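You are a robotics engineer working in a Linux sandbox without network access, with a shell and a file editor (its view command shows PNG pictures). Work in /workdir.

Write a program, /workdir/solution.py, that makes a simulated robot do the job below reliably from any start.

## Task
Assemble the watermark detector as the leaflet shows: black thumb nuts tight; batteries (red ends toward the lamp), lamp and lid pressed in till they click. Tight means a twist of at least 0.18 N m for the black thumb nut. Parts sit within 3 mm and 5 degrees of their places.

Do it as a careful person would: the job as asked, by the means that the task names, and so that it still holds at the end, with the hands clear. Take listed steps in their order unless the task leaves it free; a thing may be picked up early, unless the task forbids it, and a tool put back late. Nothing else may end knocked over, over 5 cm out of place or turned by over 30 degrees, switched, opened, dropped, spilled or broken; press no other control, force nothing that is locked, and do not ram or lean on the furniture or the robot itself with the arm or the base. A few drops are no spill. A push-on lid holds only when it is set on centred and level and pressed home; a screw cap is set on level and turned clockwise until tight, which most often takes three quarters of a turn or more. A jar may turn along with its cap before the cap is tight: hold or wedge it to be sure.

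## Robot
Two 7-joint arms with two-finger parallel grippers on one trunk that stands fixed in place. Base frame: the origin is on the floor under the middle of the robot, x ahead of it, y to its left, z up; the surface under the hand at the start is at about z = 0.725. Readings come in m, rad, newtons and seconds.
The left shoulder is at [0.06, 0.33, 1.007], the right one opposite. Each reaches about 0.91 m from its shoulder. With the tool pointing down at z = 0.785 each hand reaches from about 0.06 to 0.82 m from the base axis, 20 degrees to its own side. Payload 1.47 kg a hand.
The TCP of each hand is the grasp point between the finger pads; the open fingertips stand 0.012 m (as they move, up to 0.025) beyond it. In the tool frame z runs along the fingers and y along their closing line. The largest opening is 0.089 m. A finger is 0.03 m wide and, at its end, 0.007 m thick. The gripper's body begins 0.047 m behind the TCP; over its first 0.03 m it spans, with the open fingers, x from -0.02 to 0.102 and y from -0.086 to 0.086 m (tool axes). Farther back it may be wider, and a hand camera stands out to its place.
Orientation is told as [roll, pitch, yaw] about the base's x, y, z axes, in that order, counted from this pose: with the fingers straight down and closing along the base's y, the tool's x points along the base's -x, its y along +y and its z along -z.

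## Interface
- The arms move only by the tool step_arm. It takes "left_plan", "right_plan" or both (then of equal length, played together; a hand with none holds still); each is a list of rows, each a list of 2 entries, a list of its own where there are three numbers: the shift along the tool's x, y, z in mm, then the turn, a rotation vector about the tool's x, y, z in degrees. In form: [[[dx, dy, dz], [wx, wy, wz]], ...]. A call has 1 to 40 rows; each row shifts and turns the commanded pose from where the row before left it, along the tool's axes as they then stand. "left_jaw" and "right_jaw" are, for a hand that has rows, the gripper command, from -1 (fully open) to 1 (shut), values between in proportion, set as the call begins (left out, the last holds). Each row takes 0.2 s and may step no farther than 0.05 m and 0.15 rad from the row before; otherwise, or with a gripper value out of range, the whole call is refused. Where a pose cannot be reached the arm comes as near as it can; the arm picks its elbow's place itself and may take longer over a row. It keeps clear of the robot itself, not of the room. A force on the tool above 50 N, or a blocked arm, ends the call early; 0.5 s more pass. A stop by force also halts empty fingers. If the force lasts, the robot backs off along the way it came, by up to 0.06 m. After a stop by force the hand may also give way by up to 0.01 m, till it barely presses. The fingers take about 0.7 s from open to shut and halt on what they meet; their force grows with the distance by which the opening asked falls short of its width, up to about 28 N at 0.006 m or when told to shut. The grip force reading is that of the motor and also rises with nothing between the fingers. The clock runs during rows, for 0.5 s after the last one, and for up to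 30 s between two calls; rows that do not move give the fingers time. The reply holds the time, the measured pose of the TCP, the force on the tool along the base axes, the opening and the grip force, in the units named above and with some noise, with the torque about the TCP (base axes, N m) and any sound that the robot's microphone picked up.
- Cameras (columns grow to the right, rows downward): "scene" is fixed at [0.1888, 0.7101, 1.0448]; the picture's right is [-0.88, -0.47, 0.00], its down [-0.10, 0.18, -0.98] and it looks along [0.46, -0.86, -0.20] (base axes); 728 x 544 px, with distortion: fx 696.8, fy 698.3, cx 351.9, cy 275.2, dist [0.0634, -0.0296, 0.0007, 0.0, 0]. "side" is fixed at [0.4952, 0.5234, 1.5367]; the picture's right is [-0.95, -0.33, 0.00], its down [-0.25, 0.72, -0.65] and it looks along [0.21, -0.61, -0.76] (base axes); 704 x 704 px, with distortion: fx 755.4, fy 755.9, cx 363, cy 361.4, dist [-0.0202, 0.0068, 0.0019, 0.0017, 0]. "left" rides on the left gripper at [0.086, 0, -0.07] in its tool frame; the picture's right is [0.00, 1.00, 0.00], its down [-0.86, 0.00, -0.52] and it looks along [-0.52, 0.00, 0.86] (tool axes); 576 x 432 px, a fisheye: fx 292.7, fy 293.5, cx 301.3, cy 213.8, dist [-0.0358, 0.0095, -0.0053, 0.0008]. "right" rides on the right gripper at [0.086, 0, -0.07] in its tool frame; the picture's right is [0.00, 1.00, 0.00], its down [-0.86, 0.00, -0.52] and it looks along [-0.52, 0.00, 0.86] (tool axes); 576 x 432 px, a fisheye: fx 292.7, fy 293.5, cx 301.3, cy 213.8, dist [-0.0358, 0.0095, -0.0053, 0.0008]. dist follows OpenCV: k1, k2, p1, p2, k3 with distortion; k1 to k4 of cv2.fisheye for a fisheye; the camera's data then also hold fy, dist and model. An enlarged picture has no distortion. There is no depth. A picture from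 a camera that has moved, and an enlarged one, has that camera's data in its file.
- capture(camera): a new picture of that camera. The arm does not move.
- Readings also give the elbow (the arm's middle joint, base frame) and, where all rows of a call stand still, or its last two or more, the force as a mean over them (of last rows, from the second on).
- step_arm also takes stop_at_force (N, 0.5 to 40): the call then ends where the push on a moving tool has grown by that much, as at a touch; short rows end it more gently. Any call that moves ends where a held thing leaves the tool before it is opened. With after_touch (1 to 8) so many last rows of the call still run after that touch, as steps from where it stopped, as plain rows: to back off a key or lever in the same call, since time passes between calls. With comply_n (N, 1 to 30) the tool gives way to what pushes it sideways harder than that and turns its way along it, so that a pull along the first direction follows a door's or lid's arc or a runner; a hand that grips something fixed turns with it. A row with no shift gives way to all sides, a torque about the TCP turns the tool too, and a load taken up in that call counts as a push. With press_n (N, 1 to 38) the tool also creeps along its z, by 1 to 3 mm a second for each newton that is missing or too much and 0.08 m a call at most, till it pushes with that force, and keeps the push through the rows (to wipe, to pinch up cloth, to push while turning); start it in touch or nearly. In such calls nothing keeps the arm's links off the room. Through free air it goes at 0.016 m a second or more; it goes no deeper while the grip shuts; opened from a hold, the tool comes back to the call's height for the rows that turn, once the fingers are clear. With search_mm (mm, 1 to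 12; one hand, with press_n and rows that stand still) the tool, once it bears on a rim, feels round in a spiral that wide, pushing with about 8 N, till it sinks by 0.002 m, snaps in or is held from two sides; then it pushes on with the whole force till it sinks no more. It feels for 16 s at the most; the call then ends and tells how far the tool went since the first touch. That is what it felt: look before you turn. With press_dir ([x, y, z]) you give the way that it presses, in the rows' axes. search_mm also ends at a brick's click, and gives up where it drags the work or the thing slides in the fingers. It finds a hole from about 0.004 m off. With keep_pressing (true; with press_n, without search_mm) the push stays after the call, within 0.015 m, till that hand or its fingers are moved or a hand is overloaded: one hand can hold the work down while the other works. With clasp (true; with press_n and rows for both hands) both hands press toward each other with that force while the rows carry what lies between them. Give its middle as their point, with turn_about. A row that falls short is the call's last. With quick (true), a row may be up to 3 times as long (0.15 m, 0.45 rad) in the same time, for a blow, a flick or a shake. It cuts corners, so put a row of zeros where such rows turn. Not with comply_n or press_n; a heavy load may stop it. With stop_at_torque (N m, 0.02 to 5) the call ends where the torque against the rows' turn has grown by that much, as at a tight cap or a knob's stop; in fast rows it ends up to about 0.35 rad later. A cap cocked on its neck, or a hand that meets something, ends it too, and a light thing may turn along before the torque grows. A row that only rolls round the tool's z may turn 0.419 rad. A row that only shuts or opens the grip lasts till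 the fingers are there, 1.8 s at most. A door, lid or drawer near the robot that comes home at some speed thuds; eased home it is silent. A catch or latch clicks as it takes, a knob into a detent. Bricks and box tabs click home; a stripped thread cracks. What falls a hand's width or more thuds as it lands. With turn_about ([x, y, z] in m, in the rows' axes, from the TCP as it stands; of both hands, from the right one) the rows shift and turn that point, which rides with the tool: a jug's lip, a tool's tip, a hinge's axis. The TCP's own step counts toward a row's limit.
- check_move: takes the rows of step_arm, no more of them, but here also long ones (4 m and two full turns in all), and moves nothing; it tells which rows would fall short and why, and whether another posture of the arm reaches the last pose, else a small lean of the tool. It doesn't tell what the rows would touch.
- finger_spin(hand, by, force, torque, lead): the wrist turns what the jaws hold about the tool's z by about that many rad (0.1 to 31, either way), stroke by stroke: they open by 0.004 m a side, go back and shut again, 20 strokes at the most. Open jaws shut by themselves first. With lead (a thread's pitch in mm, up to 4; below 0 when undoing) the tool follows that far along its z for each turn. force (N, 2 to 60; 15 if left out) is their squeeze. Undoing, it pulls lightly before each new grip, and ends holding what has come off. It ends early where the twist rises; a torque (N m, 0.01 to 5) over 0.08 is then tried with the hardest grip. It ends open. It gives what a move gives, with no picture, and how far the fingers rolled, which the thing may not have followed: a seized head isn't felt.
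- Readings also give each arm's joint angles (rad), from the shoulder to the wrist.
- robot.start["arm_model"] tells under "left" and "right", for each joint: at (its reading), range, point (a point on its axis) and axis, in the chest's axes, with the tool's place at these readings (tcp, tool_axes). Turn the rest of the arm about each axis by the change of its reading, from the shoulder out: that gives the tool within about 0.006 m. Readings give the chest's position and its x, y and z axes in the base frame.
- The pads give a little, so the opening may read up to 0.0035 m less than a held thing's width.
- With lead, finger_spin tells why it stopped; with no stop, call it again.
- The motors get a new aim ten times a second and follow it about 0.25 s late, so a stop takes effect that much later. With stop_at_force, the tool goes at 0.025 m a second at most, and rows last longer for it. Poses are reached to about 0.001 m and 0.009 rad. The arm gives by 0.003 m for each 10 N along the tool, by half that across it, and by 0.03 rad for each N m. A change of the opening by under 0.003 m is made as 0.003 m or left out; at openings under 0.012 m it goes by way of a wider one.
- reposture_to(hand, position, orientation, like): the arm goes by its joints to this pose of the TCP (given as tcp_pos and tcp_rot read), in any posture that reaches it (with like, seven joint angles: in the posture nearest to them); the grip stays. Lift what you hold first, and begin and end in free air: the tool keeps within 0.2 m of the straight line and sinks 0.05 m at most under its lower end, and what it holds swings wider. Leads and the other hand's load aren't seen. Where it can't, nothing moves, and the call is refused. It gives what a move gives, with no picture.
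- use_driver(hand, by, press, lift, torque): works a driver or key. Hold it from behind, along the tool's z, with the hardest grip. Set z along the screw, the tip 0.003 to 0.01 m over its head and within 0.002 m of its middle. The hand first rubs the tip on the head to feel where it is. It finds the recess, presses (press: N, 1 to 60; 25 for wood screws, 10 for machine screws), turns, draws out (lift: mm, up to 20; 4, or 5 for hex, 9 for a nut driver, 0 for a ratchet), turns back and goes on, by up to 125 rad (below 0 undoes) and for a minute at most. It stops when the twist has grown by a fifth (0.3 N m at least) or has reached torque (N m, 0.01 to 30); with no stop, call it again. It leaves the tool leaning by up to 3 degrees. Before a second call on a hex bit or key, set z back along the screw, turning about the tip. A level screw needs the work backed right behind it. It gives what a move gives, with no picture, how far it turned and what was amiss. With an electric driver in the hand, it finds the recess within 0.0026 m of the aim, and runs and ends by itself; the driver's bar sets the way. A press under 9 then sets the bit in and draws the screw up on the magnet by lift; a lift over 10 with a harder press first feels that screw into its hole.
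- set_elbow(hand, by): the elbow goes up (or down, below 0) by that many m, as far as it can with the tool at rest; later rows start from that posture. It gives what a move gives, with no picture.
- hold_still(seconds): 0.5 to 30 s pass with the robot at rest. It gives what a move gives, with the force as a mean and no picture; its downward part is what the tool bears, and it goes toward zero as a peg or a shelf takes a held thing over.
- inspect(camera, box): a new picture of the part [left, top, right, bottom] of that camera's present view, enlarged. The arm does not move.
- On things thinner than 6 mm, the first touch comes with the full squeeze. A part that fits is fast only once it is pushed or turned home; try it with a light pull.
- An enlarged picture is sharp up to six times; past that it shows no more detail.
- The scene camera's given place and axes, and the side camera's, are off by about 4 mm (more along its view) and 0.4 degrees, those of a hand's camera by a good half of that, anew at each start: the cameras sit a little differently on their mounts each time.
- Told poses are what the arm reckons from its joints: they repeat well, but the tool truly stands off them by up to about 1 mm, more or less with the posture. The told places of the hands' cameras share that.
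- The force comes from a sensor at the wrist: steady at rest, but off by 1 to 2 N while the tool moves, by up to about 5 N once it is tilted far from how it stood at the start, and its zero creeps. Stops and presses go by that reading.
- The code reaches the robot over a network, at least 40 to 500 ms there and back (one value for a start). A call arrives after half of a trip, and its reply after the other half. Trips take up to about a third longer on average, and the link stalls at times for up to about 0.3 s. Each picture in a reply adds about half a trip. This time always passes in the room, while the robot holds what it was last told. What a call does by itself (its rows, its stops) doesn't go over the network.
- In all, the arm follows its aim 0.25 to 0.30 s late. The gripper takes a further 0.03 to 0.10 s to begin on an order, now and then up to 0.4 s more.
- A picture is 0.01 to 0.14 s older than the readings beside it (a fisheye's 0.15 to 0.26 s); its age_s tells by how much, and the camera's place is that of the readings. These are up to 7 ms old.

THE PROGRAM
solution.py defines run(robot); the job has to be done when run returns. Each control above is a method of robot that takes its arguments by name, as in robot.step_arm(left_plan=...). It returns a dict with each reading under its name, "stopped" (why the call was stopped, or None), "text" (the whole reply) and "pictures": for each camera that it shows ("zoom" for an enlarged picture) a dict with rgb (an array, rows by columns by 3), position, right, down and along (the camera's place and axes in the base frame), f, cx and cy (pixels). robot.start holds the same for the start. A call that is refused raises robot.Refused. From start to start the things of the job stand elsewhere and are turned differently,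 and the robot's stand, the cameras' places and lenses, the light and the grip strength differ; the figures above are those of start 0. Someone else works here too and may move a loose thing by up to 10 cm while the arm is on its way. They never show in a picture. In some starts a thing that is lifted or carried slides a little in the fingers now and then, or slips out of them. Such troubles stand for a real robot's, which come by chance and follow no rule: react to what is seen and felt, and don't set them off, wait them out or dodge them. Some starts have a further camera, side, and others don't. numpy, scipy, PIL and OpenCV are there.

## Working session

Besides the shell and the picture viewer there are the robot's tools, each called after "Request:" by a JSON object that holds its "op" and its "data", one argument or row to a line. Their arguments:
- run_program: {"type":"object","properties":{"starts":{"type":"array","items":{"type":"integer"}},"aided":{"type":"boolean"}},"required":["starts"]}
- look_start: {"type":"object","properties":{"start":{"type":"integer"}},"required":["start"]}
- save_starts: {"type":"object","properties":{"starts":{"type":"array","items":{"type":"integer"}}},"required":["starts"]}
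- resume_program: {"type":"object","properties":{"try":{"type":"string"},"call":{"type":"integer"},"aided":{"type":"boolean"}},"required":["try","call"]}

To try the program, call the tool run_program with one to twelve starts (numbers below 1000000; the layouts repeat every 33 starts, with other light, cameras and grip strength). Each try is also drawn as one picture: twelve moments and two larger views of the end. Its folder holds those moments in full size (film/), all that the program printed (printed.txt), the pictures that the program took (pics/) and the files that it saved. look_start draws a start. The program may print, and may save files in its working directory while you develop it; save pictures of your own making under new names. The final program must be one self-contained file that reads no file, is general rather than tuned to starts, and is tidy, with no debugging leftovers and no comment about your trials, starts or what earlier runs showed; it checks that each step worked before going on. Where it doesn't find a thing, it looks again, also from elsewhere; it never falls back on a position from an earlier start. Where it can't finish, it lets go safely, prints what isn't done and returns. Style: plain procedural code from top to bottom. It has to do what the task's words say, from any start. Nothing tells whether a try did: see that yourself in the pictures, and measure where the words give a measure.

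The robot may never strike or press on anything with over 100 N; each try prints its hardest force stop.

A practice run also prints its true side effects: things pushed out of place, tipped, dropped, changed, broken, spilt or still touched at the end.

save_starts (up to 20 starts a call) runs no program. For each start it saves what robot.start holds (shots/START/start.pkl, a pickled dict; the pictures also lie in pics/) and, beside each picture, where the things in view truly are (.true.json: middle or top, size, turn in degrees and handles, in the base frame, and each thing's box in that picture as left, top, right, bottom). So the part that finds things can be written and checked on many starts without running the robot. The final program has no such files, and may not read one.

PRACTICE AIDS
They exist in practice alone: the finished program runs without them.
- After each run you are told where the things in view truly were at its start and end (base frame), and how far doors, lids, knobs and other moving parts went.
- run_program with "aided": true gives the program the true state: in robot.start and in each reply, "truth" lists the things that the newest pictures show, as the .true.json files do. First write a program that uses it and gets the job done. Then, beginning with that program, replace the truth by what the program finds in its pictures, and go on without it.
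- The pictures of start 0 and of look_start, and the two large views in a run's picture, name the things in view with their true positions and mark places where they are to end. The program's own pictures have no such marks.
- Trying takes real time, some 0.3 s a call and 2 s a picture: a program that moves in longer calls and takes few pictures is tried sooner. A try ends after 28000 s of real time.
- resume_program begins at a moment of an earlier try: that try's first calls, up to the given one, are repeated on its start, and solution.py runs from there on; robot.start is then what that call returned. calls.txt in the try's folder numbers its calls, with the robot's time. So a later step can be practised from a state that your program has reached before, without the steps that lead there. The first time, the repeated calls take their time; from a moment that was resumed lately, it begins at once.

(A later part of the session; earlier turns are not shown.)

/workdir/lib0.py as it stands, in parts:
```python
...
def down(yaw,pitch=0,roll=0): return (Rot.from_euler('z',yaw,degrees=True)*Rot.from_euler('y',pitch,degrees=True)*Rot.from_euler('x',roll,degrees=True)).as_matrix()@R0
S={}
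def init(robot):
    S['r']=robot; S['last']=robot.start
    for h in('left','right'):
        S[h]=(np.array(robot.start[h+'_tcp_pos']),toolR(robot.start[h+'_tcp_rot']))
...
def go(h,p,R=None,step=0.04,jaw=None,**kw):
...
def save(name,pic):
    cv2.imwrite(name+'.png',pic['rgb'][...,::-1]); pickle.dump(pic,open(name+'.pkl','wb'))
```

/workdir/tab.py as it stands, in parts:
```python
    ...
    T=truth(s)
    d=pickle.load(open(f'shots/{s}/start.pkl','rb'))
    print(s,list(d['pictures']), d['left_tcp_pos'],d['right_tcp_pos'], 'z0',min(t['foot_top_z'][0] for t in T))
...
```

```bash
cd /workdir; ls -R runs/003_start0; cat runs/003_start0/printed.txt | cut -c1-400; cat runs/003_start0/calls.txt | cut -c1-200
```

```text
runs/003_start0:
c0.pkl
c0.png
calls.txt
film
film.png
pics
printed.txt
solution.py
z0.pkl
z0.png
z1.pkl
z1.png
z2.pkl
z2.png
z3.pkl
z3.png
z4.pkl
z4.png
z_side.pkl
z_side.png

runs/003_start0/film:
00_0s.png
01_0s.png
02_0s.png
03_0s.png
04_0s.png
05_0s.png
06_5s.png
07_5s.png
08_5s.png
09_5s.png
10_5s.png
11_5s.png

runs/003_start0/pics:
000_left.json
000_left.png
000_right.json
000_right.png
000_scene.json
000_scene.png
000_side.json
000_side.png
001_zoom.json
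001_zoom.png
004_right.json
004_right.png
005_zoom.json
005_zoom.png
006_zoom.json
006_zoom.png
007_zoom.json
007_zoom.png
008_zoom.json
008_zoom.png
009_zoom.json
009_zoom.png
1.63 times; it has an f, cx and cy of its own
{'position': array([0.4952, 0.5234, 1.5367]), 'right': array([-0.9453, -0.3261,  0.    ]), 'down': array([-0.2482,  0.7195, -0.6486]), 'along': array([ 0.2115, -0.6132, -0.7611]), 'f': 1228.1, 'cx': 602.3, 'cy': 380.0, 'age_s': 0.087, 'rgb': (704, 704, 3)}
go left [0.45 0.4  1.05] -> [0.4499, 0.3999, 1.0502] [-0.002, 0.0, 0.0] [0.1, -0.3, 0.0] None []
clock: 1.8
left_tcp_pos: [0.4499, 0.3999, 1.0502]
left_tcp_rot: [-0.002, 0.0, 0.0]
left_contact_force: [0.1, -0.3, 0.0]
left_torque: [0.03, 0.02, 0.0]
left_finger_gap: 0.0888
left_gripper_force: 0.2
left_joint angles: [0.745, -0.415, -0.764, 2.08, -0.286, 1.377, -3.061]
left_elbow: [0.0232, 0.4129, 1.2902]
right_tcp_pos: [0.4408, -0.1418, 1.0485]
right_tcp_rot: [0.0, 0.0, 0.0]
right_contact_force: [0.2, -0.3, 0.1]
right_torque: [0.03, 0.02, 0.0]
right_finger_gap: 0.0888
right_gripper_force: 0.0
right_joint angles: [1.456, -0.305, -0.867, 1.998, -0.237, 1.351, -2.478]
right_elbow: [0.093, -0.39, 1.2969]
left joints allow a turn about the tool's z of: [0.698, -6.283]
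chest position: [0.0001, -0.0, 1.0069]
chest axes: [[1.0, 0.0, 0.0], [0.0, 1.0, 0.0001], [0.0, -0.0001, 1.0]]
go right [0.7  0.06 1.02] -> [0.7002, 0.0599, 1.0207] [-0.002, -0.433, -0.002] [0.6, -0.5, 0.4] None []
clock: 4.2
left_tcp_pos: [0.4499, 0.3997, 1.0502]
left_tcp_rot: [0.0, 0.0, 0.0]
left_contact_force: [0.3, 0.1, 0.1]
left_torque: [-0.01, 0.04, 0.01]
left_finger_gap: 0.0888
left_gripper_force: 0.1
left_joint angles: [0.742, -0.415, -0.761, 2.082, -0.288, 1.375, -3.058]
left_elbow: [0.0232, 0.4129, 1.2902]
right_tcp_pos: [0.7002, 0.0599, 1.0207]
right_tcp_rot: [-0.002, -0.433, -0.002]
right_contact_force: [0.6, -0.5, 0.4]
right_torque: [0.09, 0.07, 0.04]
right_finger_gap: 0.0888
right_gripper_force: 0.1
right_joint angles: [0.965, 0.89, -0.77, 0.883, 0.389, 1.143, -2.7]
right_elbow: [0.2329, -0.1439, 1.162]
right joints allow a turn about the tool's z of: [5.934, -0.349]
chest position: [0.0001, 0.0001, 1.0069]
chest axes: [[1.0, 0.0, 0.0], [0.0, 1.0, 0.0], [0.0, 0.0, 1.0]]
taken
{'position': array([0.593 , 0.0599, 1.0478]), 'right': array([0.e+00, 1.e+00, 6.e-04]), 'down': array([ 5.594e-01, -5.000e-04,  8.289e-01]), 'along': array([ 8.289e-01,  2.000e-04, -5.594e-01]), 'f': 473.5, 'cx': 290.9, 'cy': 290.6, 'age_s': 0.173, 'rgb': (576, 576, 3)}
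{'position': array([0.5929, 0.0598, 1.0488]), 'right': array([-4.0e-04,  1.0e+00,  1.7e-03]), 'down': array([ 0.5575, -0.0012,  0.8301]), 'along': array([ 0.8301,  0.0012, -0.5575]), 'f': 593.8, 'cx': 578.5, 'cy': 512.1, 'age_s': 0.192, 'rgb': (576, 576, 3)}
{'position': array([0.5929, 0.0597, 1.0484]), 'right': array([-1.0e-04,  1.0e+00,  1.4e-03]), 'down': array([ 0.5579, -0.0011,  0.8299]), 'along': array([ 8.299e-01,  8.000e-04, -5.579e-01]), 'f': 641.4, 'cx': 52.1, 'cy': 516.6, 'age_s': 0.198, 'rgb': (576, 576, 3)}
{'position': array([0.5928, 0.0599, 1.0485]), 'right': array([2.0e-04, 1.0e+00, 1.6e-03]), 'down': array([ 0.5577, -0.0015,  0.83  ]), 'along': array([ 8.300e-01,  7.000e-04, -5.577e-01]), 'f': 635.5, 'cx': 578.7, 'cy': 166.2, 'age_s': 0.191, 'rgb': (576, 576, 3)}
{'position': array([0.5928, 0.0599, 1.0485]), 'right': array([2.0e-04, 1.0e+00, 1.7e-03]), 'down': array([ 0.5576, -0.0015,  0.8301]), 'along': array([ 8.301e-01,  8.000e-04, -5.576e-01]), 'f': 682.0, 'cx': 52.6, 'cy': 164.2, 'age_s': 0.184, 'rgb': (576, 576, 3)}
dict_keys(['stopped', 'text', '2.33 times; it has an f, cx and cy of its own', 'truth', 'pictures'])
[{'name': 'detector base', 'centre': [0.709, -0.027, 0.758], 'size': [0.205, 0.104, 0.066], 'yaw': 61.0, 'tilt': 0, 'foot_top_z': [0.725, 0.791]}, {'name': 'stamp plate', 'centre': [0.616, -0.217, 0.729], 'size': [0.04, 0.048, 0.008], 'yaw': -77.0, 'tilt': 0, 'foot_top_z': [0.725, 0.733]}, {'name': 'clear acrylic block', 'centre': [0.681, -0.345, 0.735], 'size': [0.04, 0.048, 0.02], 'yaw': -122.0,
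1 0.1 s inspect
2 1.8 s step_arm
3 4.2 s step_arm
4 4.3 s capture
5 4.4 s inspect
6 4.5 s inspect
7 4.7 s inspect
8 4.8 s inspect
9 5.0 s inspect
```

View /workdir/runs/003_start0/film.png

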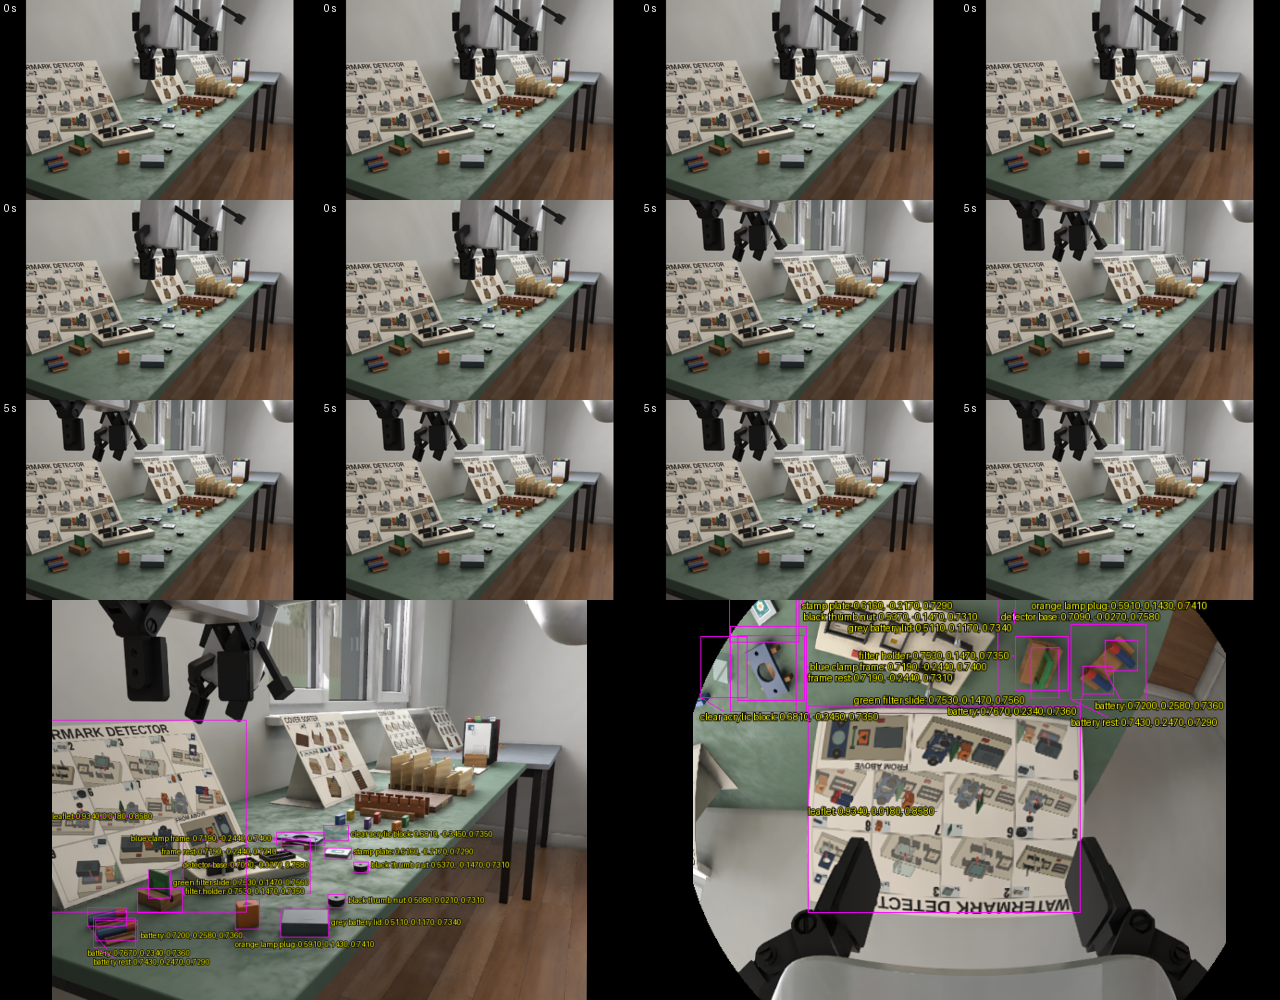

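```bash
cd /workdir; cat >> lib0.py <<'E'
def project(pic,P):
    P=np.asarray(P,float); d=P-pic['position']
    x,y,z=d@pic['right'],d@pic['down'],d@pic['along']
    m=pic.get('model')
    if m=='fisheye':
        r=np.hypot(x,y); th=np.arctan2(r,z); k=pic['dist']
        td=th*(1+k[0]*th**2+k[1]*th**4+k[2]*th**6+k[3]*th**8); s=td/np.maximum(r,1e-12)
        u,v=x*s,y*s
    else:
        u,v=x/z,y/z
        if m=='radial':
            k1,k2,p1,p2,k3=pic['dist']; r2=u*u+v*v; g=1+k1*r2+k2*r2**2+k3*r2**3
            u,v=u*g+2*p1*u*v+p2*(r2+2*u*u),v*g+p1*(r2+2*v*v)+2*p2*u*v
    return np.stack([pic['f']*u+pic['cx'],pic.get('fy',pic['f'])*v+pic['cy']],-1)
def zoom(cam,P,half,name):
    r=S['r'].capture(camera=cam); pic=r['pictures'][cam]
    u,v=project(pic,P)
    H,W=pic['rgb'].shape[:2]
    b=[int(max(0,u-half)),int(max(0,v-half)),int(min(W,u+half)),int(min(H,v+half))]
    r=S['r'].inspect(camera=cam,box=b); save(name,r['pictures']['zoom']); return r
E
cat > body.py <<'E'
def run(robot):
    init(robot)
    r=go('left',[0.35,0.50,1.05])
    for j,(y) in enumerate([0.12,-0.08]):
      for k,z in enumerate([0.93,1.02]):
        r=go('right',[0.74+0.06*k,y,z],down(0,-20))
        r=robot.capture(camera='right'); save(f'c{j}{k}',r['pictures']['right'])
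        for i,b in enumerate([[160,60,310,210],[290,60,440,210],[160,170,310,320],[290,170,440,320]]):
            r=robot.inspect(camera='right',box=b); save(f'z{j}{k}{i}',r['pictures']['zoom'])
E
cat lib0.py body.py > solution.py
```

```text
(no output)
```

Request:
{"op": "run_program", "data": {
  "starts": [0]
}}

```text
start 0: the program ran to its end; ended at 12 s after 25 calls; force stops 0; side effects: none; picture: runs/004_start0/film.png
truly, at the start (base frame, m): detector base middle [0.709, -0.027, 0.758], turned 61.0 degrees; stamp plate middle [0.616, -0.217, 0.729], turned -77.0 degrees; clear acrylic block middle [0.681, -0.345, 0.735], turned -122.0 degrees; blue clamp frame middle [0.719, -0.244, 0.74], turned -86.0 degrees; green filter slide middle [0.753, 0.147, 0.756], turned -100.0 degrees; black thumb nut middle [0.537, -0.147, 0.731], turned -176.0 degrees; black thumb nut middle [0.508, 0.021, 0.731], turned -127.0 degrees; orange lamp plug middle [0.591, 0.143, 0.741], turned -43.0 degrees; battery middle [0.72, 0.258, 0.736], turned -118.0 degrees; battery middle [0.767, 0.234, 0.736], turned -118.0 degrees; grey battery lid middle [0.511, 0.117, 0.734], turned 26.0 degrees; battery rest middle [0.743, 0.247, 0.729], turned -118.0 degrees; filter holder middle [0.753, 0.147, 0.735], turned -10.0 degrees; frame rest middle [0.719, -0.244, 0.731], turned -86.0 degrees
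truly, at the end (base frame, m): detector base middle [0.709, -0.027, 0.758], turned 61.0 degrees; stamp plate middle [0.616, -0.217, 0.729], turned -77.0 degrees; clear acrylic block middle [0.681, -0.345, 0.735], turned -122.0 degrees; blue clamp frame middle [0.719, -0.244, 0.74], turned -86.0 degrees; green filter slide middle [0.753, 0.147, 0.756], turned -100.0 degrees; black thumb nut middle [0.537, -0.147, 0.731], turned -176.0 degrees; black thumb nut middle [0.508, 0.021, 0.731], turned -127.0 degrees; orange lamp plug middle [0.591, 0.143, 0.741], turned -43.0 degrees; battery middle [0.72, 0.258, 0.736], turned -118.0 degrees; battery middle [0.767, 0.234, 0.736], turned -118.0 degrees; grey battery lid middle [0.511, 0.117, 0.734], turned 26.0 degrees; leaflet middle [0.934, 0.018, 0.858], turned -95.0 degrees; frame rest middle [0.719, -0.244, 0.731], turned -86.0 degrees; filter holder middle [0.753, 0.147, 0.735], turned -10.0 degrees; battery rest middle [0.743, 0.247, 0.729], turned -118.0 degrees
go left [0.35 0.5  1.05] -> [0.3502, 0.5001, 1.0502] [-0.004, -0.002, 0.0] [0.3, -0.1, 0.1] None []
go right [0.74 0.12 0.93] -> [0.7014, 0.0863, 0.944] [0.0, -0.306, 0.002] [0.9, -0.4, -0.3] None []
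go right [0.8  0.12 1.02] -> [0.7017, 0.0856, 0.9451] [0.0, -0.306, 0.002] [0.6, -0.6, 0.0] None []
go right [ 0.74 -0.08  0.93] -> [0.7393, -0.0801, 0.9297] [0.0, -0.349, -0.003] [0.1, -0.5, -0.4] None []
go right [ 0.8  -0.08  1.02] -> [0.7863, -0.0799, 0.9996] [-0.002, -0.351, 0.002] [0.6, -0.6, -0.3] None []
```

```bash
cd /workdir; cat > mont.py <<'E'
import sys,cv2,numpy as np
# usage: mont.py out cols scale rot files...
out,cols,sc,rot=sys.argv[1],int(sys.argv[2]),float(sys.argv[3]),int(sys.argv[4])
ims=[cv2.imread(f) for f in sys.argv[5:]]
if rot: ims=[cv2.rotate(i,cv2.ROTATE_180) for i in ims]
ims=[cv2.resize(i,None,fx=sc,fy=sc,interpolation=cv2.INTER_AREA if sc<1 else cv2.INTER_CUBIC) for i in ims]
H=max(i.shape[0] for i in ims);W=max(i.shape[1] for i in ims)
rows=(len(ims)+cols-1)//cols
M=np.zeros((rows*H,cols*W,3),np.uint8)
for k,(i,f) in enumerate(zip(ims,sys.argv[5:])):
    y,x=k//cols*H,k%cols*W; M[y:y+i.shape[0],x:x+i.shape[1]]=i
    cv2.putText(M,f.split('/')[-1][:-4],(x+3,y+12),0,0.45,(0,255,255),1)
cv2.imwrite(out,M)
E
cd runs/004_start0; python3 ../../mont.py /tmp/m.png 2 1 1 c00.png c01.png c10.png c11.png;  python3 ../../mont.py /tmp/m2.png 2 1 1 z003.png z002.png z001.png z000.png; python3 ../../mont.py /tmp/m3.png 2 1 1 z103.png z113.png z101.png z111.png
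```

```text
(no output)
```

View /tmp/m2.png

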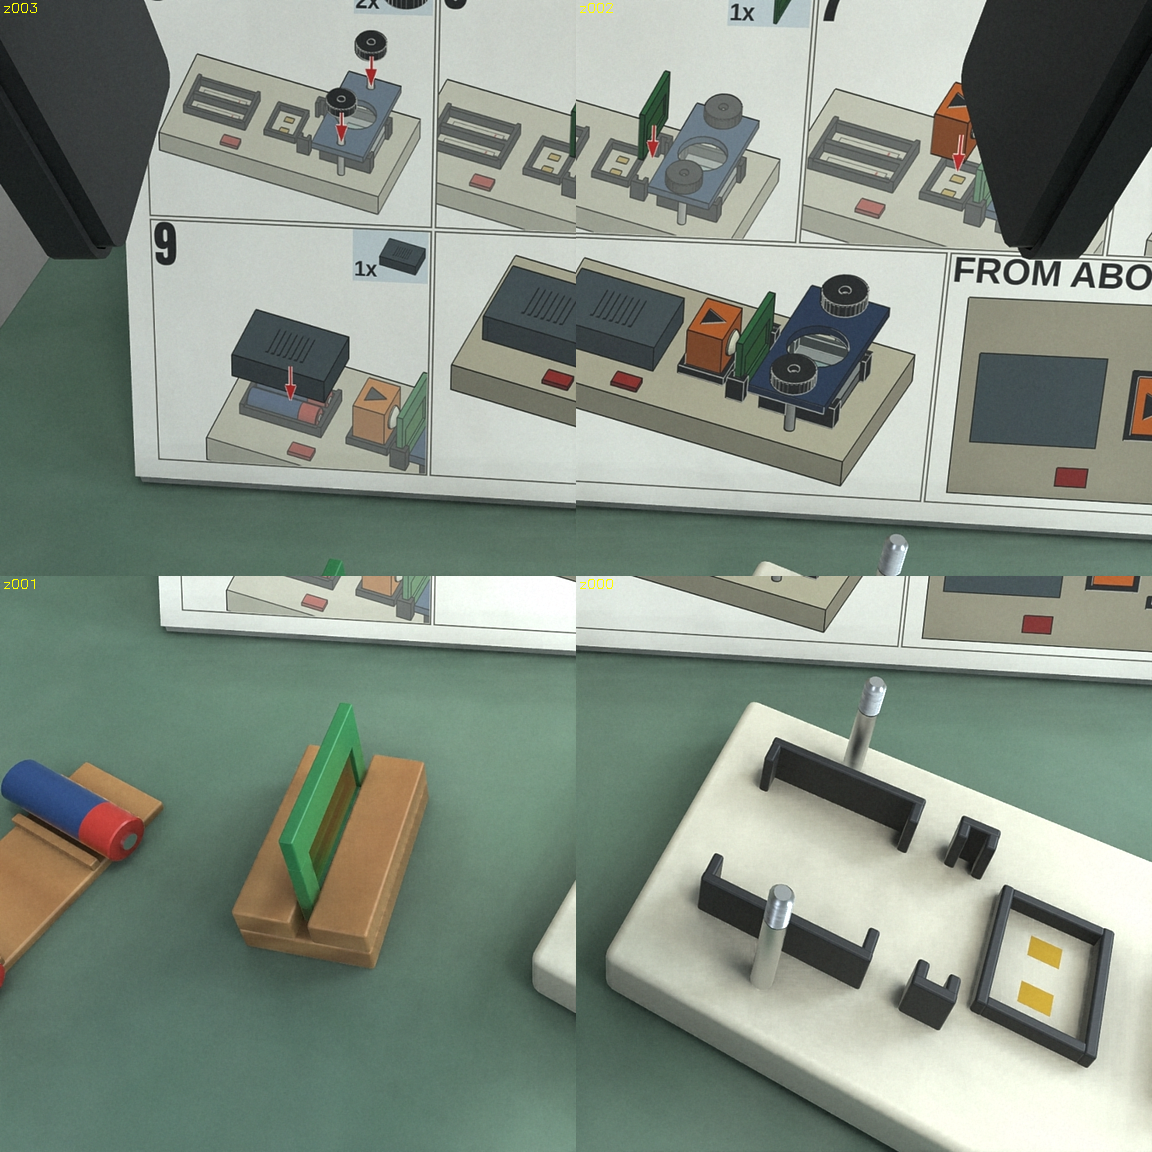

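View /tmp/m3.png

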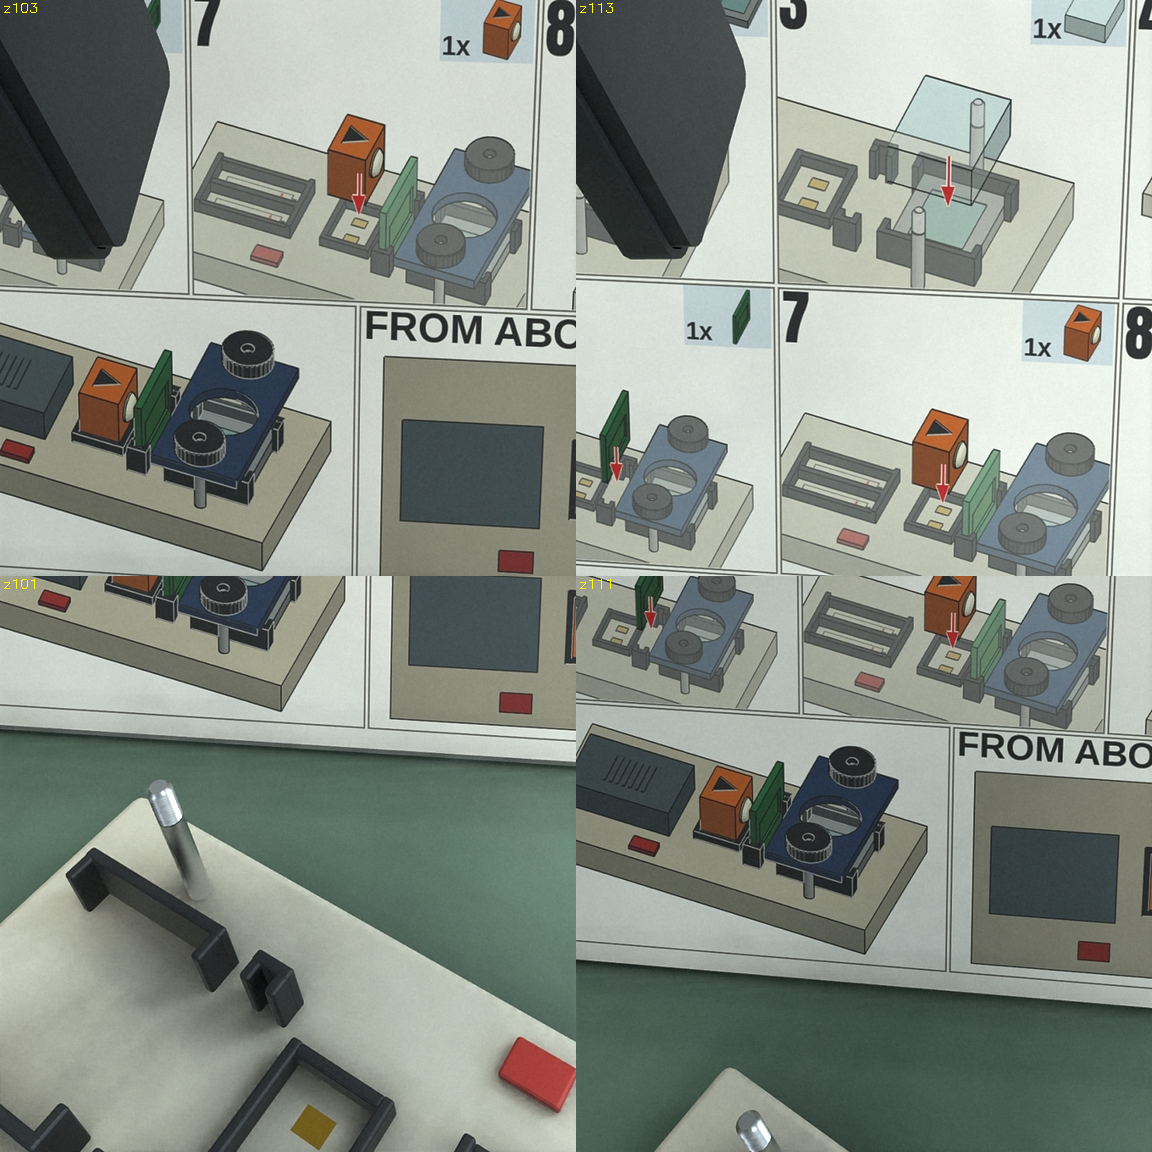

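```bash
cd /workdir; cat > body.py <<'E'
def run(robot):
    init(robot)
    r=go('right',[0.45,-0.35,1.05])
    r=go('left',[0.76,0.13,1.02],down(0,-25))
    r=robot.capture(camera='left'); save('cl',r['pictures']['left'])
    for i,b in enumerate([[290,200,420,330],[200,200,330,330]]):
        r=robot.inspect(camera='left',box=b); save(f'l{i}',r['pictures']['zoom'])
    r=go('left',[0.45,0.35,1.05],down(0))
    r=go('right',[0.76,-0.13,1.02],down(0,-25))
    r=robot.capture(camera='right'); save('cr',r['pictures']['right'])
    for i,b in enumerate([[240,230,350,340],[240,160,350,270],[240,80,380,220]]):
        r=robot.inspect(camera='right',box=b); save(f'r{i}',r['pictures']['zoom'])
    for n,P in [('stamp',[0.616,-0.217,0.729]),('block',[0.681,-0.345,0.735]),('frame',[0.719,-0.244,0.74]),('nut',[0.537,-0.147,0.731])]:
        go('right',[P[0]-0.02,P[1],0.83],down(0))
        zoom('right',P,90 if n=='frame' else 60,n)
    go('right',[0.45,-0.35,1.05])
    for n,P in [('lid',[0.511,0.117,0.734]),('lamp',[0.591,0.143,0.741]),('bat',[0.743,0.247,0.735])]:
        go('left',[P[0]-0.02,P[1],0.83],down(0))
        zoom('left',P,60 if n=='lamp' else 90,n)
E
cat lib0.py body.py > solution.py
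```

```text
(no output)
```

Request:
{"op": "run_program", "data": {
  "starts": [0]
}}

```text
start 0: the program ran to its end; ended at 29 s after 33 calls; force stops 0; side effects: none; picture: runs/005_start0/film.png
truly, at the start (base frame, m): detector base middle [0.709, -0.027, 0.758], turned 61.0 degrees; stamp plate middle [0.616, -0.217, 0.729], turned -77.0 degrees; clear acrylic block middle [0.681, -0.345, 0.735], turned -122.0 degrees; blue clamp frame middle [0.719, -0.244, 0.74], turned -86.0 degrees; green filter slide middle [0.753, 0.147, 0.756], turned -100.0 degrees; black thumb nut middle [0.537, -0.147, 0.731], turned -176.0 degrees; black thumb nut middle [0.508, 0.021, 0.731], turned -127.0 degrees; orange lamp plug middle [0.591, 0.143, 0.741], turned -43.0 degrees; battery middle [0.72, 0.258, 0.736], turned -118.0 degrees; battery middle [0.767, 0.234, 0.736], turned -118.0 degrees; grey battery lid middle [0.511, 0.117, 0.734], turned 26.0 degrees; battery rest middle [0.743, 0.247, 0.729], turned -118.0 degrees; filter holder middle [0.753, 0.147, 0.735], turned -10.0 degrees; frame rest middle [0.719, -0.244, 0.731], turned -86.0 degrees
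truly, at the end (base frame, m): detector base middle [0.709, -0.027, 0.758], turned 61.0 degrees; stamp plate middle [0.616, -0.217, 0.729], turned -77.0 degrees; clear acrylic block middle [0.681, -0.345, 0.735], turned -122.0 degrees; blue clamp frame middle [0.719, -0.244, 0.74], turned -86.0 degrees; green filter slide middle [0.753, 0.147, 0.756], turned -100.0 degrees; black thumb nut middle [0.537, -0.147, 0.731], turned -176.0 degrees; black thumb nut middle [0.508, 0.021, 0.731], turned -127.0 degrees; orange lamp plug middle [0.591, 0.143, 0.741], turned -43.0 degrees; battery middle [0.72, 0.258, 0.736], turned -118.0 degrees; battery middle [0.767, 0.234, 0.736], turned -118.0 degrees; grey battery lid middle [0.511, 0.117, 0.734], turned 26.0 degrees; battery rest middle [0.743, 0.247, 0.729], turned -118.0 degrees; filter holder middle [0.753, 0.147, 0.735], turned -10.0 degrees; leaflet middle [0.934, 0.018, 0.858], turned -95.0 degrees; orange index tab middle [0.57, -0.455, 0.738], turned -99.0 degrees; green index tab middle [0.57, -0.52, 0.738], turned -88.0 degrees
go right [ 0.45 -0.35  1.05] -> [0.4496, -0.3508, 1.0495] [0.002, 0.0, 0.002] [-0.1, -0.1, 0.3] None []
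go left [0.76 0.13 1.02] -> [0.7598, 0.1297, 1.0202] [0.002, -0.44, 0.0] [0.1, 0.0, 1.6] None []
go left [0.45 0.35 1.05] -> [0.4502, 0.3506, 1.0504] [-0.003, 0.0, -0.004] [0.1, 0.3, 0.5] None []
go right [ 0.76 -0.13  1.02] -> [0.761, -0.1312, 1.0199] [-0.004, -0.436, 0.002] [0.8, -0.7, -0.1] None []
go right [ 0.596 -0.217  0.83 ] -> [0.5954, -0.2141, 0.8293] [0.005, 0.002, -0.002] [-0.2, 0.1, -0.4] None []
go right [ 0.661 -0.345  0.83 ] -> [0.6612, -0.3459, 0.8311] [0.0, -0.002, 0.0] [-0.2, 0.4, 0.0] None []
go right [ 0.699 -0.244  0.83 ] -> [0.699, -0.244, 0.8287] [-0.003, -0.002, -0.002] [-0.6, 0.0, -0.5] None []
go right [ 0.517 -0.147  0.83 ] -> [0.5158, -0.1468, 0.8309] [0.0, 0.003, 0.0] [0.1, 0.1, 0.2] None []
go right [ 0.45 -0.35  1.05] -> [0.4514, -0.3506, 1.0499] [0.001, 0.003, 0.0] [0.0, 0.1, -0.2] None []
go left [0.491 0.117 0.83 ] -> [0.4918, 0.1175, 0.8298] [0.005, 0.002, 0.007] [0.2, 0.0, 0.1] None []
go left [0.571 0.143 0.83 ] -> [0.5712, 0.1429, 0.8301] [-0.007, 0.004, -0.002] [0.4, 0.3, -0.2] None []
go left [0.723 0.247 0.83 ] -> [0.7225, 0.2466, 0.8312] [0.0, -0.003, -0.003] [0.1, -0.5, 0.2] None []
```

```bash
cd /workdir/runs/005_start0; python3 ../../mont.py /tmp/m.png 3 0.85 1 l0.png l1.png r0.png r1.png r2.png;  python3 ../../mont.py /tmp/m2.png 4 0.7 1 stamp.png block.png frame.png nut.png lid.png lamp.png bat.png
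```

```text
(no output)
```

View /tmp/m.png

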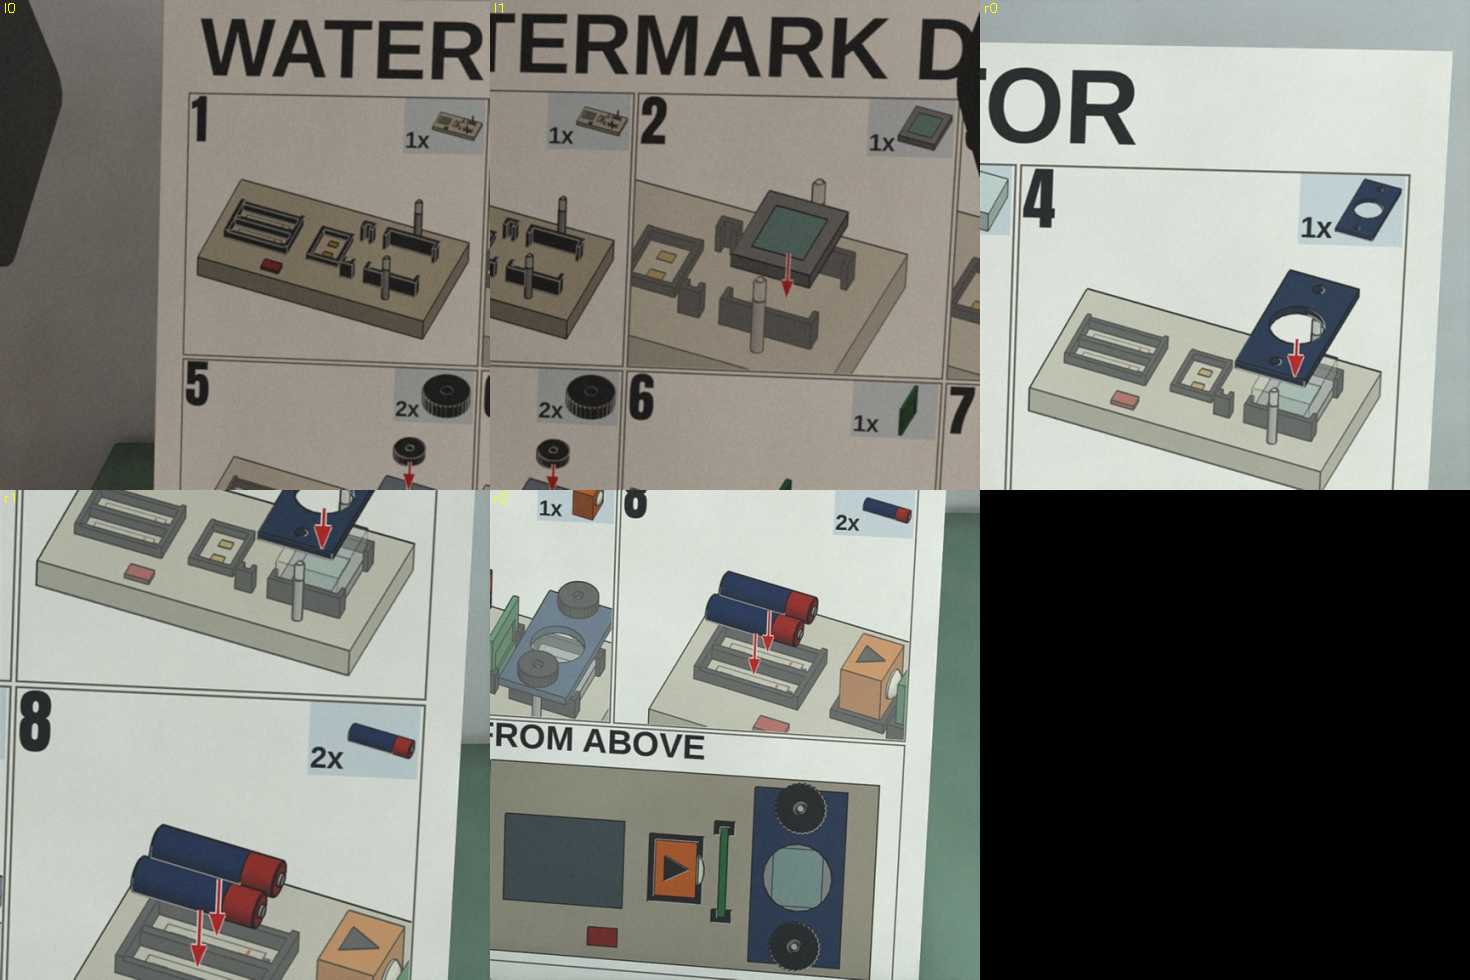

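View /tmp/m2.png

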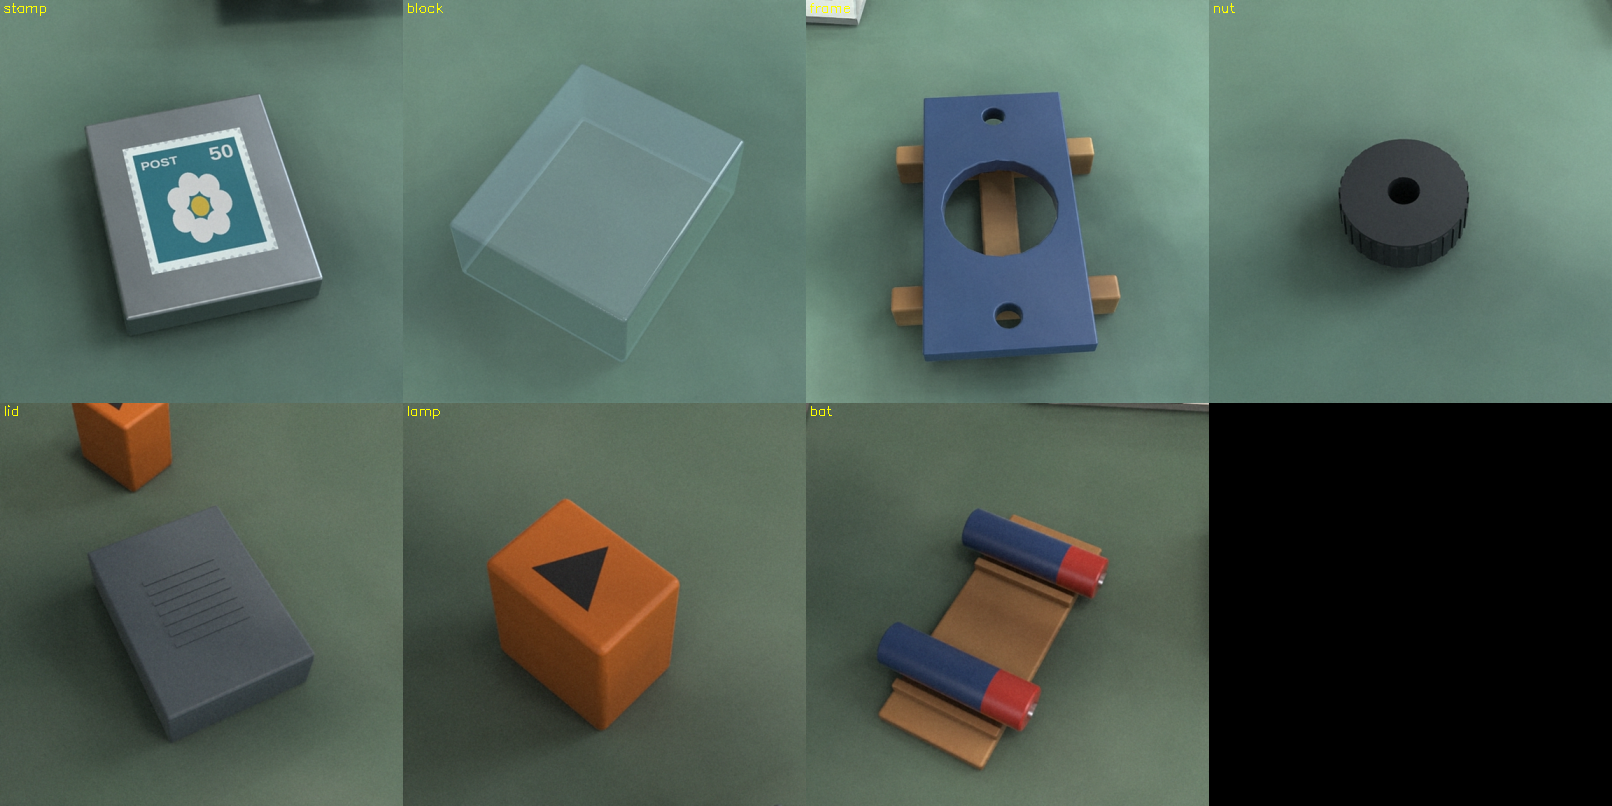

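```bash
cd /workdir; python3 - <<'E'
import pickle,cv2,numpy as np
for cam,name,sc,cols in(('right','/tmp/m.png',0.5,6),('side','/tmp/m2.png',0.36,7)):
    ims=[]
    for s in range(33):
        d=pickle.load(open(f'shots/{s}/start.pkl','rb'))
        i=cv2.resize(d['pictures'][cam]['rgb'][...,::-1],None,fx=sc,fy=sc,interpolation=cv2.INTER_AREA).copy()
        cv2.putText(i,str(s),(3,14),0,0.5,(0,255,255),1); ims.append(i)
    H=max(i.shape[0] for i in ims);W=max(i.shape[1] for i in ims)
    M=np.zeros(((33+cols-1)//cols*H,cols*W,3),np.uint8)
    for k,i in enumerate(ims): M[k//cols*H:k//cols*H+i.shape[0],k%cols*W:k%cols*W+i.shape[1]]=i
    cv2.imwrite(name,M)
for s in range(0,33,4):
    d=pickle.load(open(f'shots/{s}/start.pkl','rb'))
    for c in('left','right'):
        p=d['pictures'][c]; print(s,c,p['rgb'].shape,p['f'],p['cx'],p['cy'],p['dist'],np.round(p['position']-d[c+'_tcp_pos'],4),p['along'],d[c+'_tcp_rot'],d[c+'_joint angles'],d['chest position'])
E
```

```text
0 left (432, 576, 3) 292.7 301.3 213.8 [-0.0358  0.0095 -0.0053  0.0008] [-0.0863 -0.0004  0.0702] [ 0.5175  0.0023 -0.8557] [0.0, 0.0, 0.0] [0.588, -0.295, -0.288, 2.25, -0.089, 1.178, -2.796] [0.0001, 0.0001, 1.0069]
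0 right (432, 576, 3) 292.7 301.3 213.8 [-0.0358  0.0095 -0.0053  0.0008] [-0.0856 -0.0003  0.0714] [ 0.5171  0.0025 -0.8559] [0.0, 0.0, 0.0] [1.456, -0.305, -0.867, 1.998, -0.237, 1.351, -2.478] [0.0001, 0.0001, 1.0069]
4 left (432, 576, 3) 292.7 301.3 213.8 [-0.0358  0.0095 -0.0053  0.0008] [-0.0851  0.0005  0.0697] [ 5.172e-01 -7.000e-04 -8.558e-01] [0.0, 0.0, 0.001] [1.887, -0.768, -1.41, 1.813, -0.757, 1.504, -2.543] [0.0001, -0.0, 1.0069]
4 right (432, 576, 3) 292.7 301.3 213.8 [-0.0358  0.0095 -0.0053  0.0008] [-0.0857  0.0003  0.0717] [ 0.5165 -0.0012 -0.8563] [0.0, 0.0, 0.002] [-1.136, 0.515, 1.56, 1.878, -0.538, 1.3, -2.562] [0.0001, -0.0, 1.0069]
8 left (432, 576, 3) 292.7 301.3 213.8 [-0.0358  0.0095 -0.0053  0.0008] [-0.0863 -0.0003  0.07  ] [ 5.182e-01  1.000e-04 -8.552e-01] [0.0, 0.0, 0.0] [0.67, -0.351, -0.276, 2.185, -0.098, 1.295, -2.705] [-0.0001, 0.0, 1.0072]
8 right (432, 576, 3) 292.7 301.3 213.8 [-0.0358  0.0095 -0.0053  0.0008] [-0.0857 -0.0001  0.0714] [ 5.172e-01  6.000e-04 -8.558e-01] [0.0, 0.0, 0.002] [1.456, -0.305, -0.86, 1.963, -0.234, 1.386, -2.48] [-0.0001, 0.0, 1.0072]
12 left (432, 576, 3) 292.7 301.3 213.8 [-0.0358  0.0095 -0.0053  0.0008] [-0.0855 -0.0006  0.0698] [ 0.5169 -0.0018 -0.8561] [0.0, 0.0, -0.002] [1.616, -0.475, -1.189, 2.075, -0.459, 1.286, -2.534] [-0.0001, -0.0001, 1.0069]
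12 right (432, 576, 3) 292.7 301.3 213.8 [-0.0358  0.0095 -0.0053  0.0008] [-0.0855  0.      0.0718] [ 0.5162 -0.002  -0.8565] [0.0, 0.0, -0.001] [0.742, -0.131, -0.229, 2.005, -0.031, 1.264, -2.616] [-0.0001, -0.0001, 1.0069]
16 left (432, 576, 3) 292.7 301.3 213.8 [-0.0358  0.0095 -0.0053  0.0008] [-0.085  -0.0007  0.0698] [ 5.166e-01 -7.000e-04 -8.562e-01] [0.0, 0.0, 0.0] [1.117, -0.429, -0.611, 2.054, -0.244, 1.45, -2.562] [-0.0001, 0.0001, 1.0071]
16 right (432, 576, 3) 292.7 301.3 213.8 [-0.0358  0.0095 -0.0053  0.0008] [-0.0856 -0.0001  0.0716] [ 0.5174 -0.0013 -0.8557] [0.0, -0.002, 0.002] [1.442, -0.421, -0.881, 2.14, -0.335, 1.293, -2.443] [-0.0001, 0.0001, 1.0071]
20 left (432, 576, 3) 292.7 301.3 213.8 [-0.0358  0.0095 -0.0053  0.0008] [-0.0863 -0.0005  0.0701] [ 5.171e-01  5.000e-04 -8.559e-01] [0.0, 0.0, -0.002] [-0.962, -0.497, 0.77, 2.246, 0.353, 1.285, 2.78] [0.0, 0.0002, 1.007]
20 right (432, 576, 3) 292.7 301.3 213.8 [-0.0358  0.0095 -0.0053  0.0008] [-0.0856  0.0002  0.0712] [ 0.5182  0.0011 -0.8553] [0.0, -0.001, 0.0] [0.658, -0.192, 0.024, 1.96, 0.005, 1.374, -2.459] [0.0, 0.0002, 1.007]
24 left (432, 576, 3) 292.7 301.3 213.8 [-0.0358  0.0095 -0.0053  0.0008] [-0.0851 -0.0001  0.0697] [ 0.5196  0.0013 -0.8544] [0.0, -0.002, 0.002] [1.812, -0.597, -1.534, 1.761, -0.602, 1.433, -2.761] [-0.0, -0.0001, 1.0071]
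24 right (432, 576, 3) 292.7 301.3 213.8 [-0.0358  0.0095 -0.0053  0.0008] [-0.0856 -0.0002  0.0715] [ 0.5178  0.001  -0.8556] [0.0, 0.002, 0.002] [0.489, -0.002, 0.094, 1.922, 0.0, 1.222, -2.562] [-0.0, -0.0001, 1.0071]
28 left (432, 576, 3) 292.7 301.3 213.8 [-0.0358  0.0095 -0.0053  0.0008] [-0.0853 -0.0004  0.0699] [ 0.5177  0.0018 -0.8555] [0.0, 0.0, 0.002] [0.915, -0.449, -0.476, 2.1, -0.202, 1.447, -2.637] [0.0001, -0.0, 1.007]
28 right (432, 576, 3) 292.7 301.3 213.8 [-0.0358  0.0095 -0.0053  0.0008] [-0.0856  0.0004  0.0715] [ 0.5185  0.0015 -0.8551] [0.0, -0.002, 0.0] [1.45, -0.367, -0.88, 2.087, -0.29, 1.304, -2.459] [0.0001, -0.0, 1.007]
32 left (432, 576, 3) 292.7 301.3 213.8 [-0.0358  0.0095 -0.0053  0.0008] [-0.085  -0.0002  0.0697] [ 5.17e-01 -3.00e-04 -8.56e-01] [0.0, 0.0, 0.002] [0.66, -0.382, -0.278, 2.175, -0.105, 1.337, -2.716] [0.0001, -0.0, 1.007]
32 right (432, 576, 3) 292.7 301.3 213.8 [-0.0358  0.0095 -0.0053  0.0008] [-0.0854  0.      0.0717] [ 0.5167 -0.0009 -0.8562] [0.0, 0.0, 0.0] [1.456, -0.312, -0.887, 2.079, -0.251, 1.272, -2.475] [0.0001, -0.0, 1.007]
```

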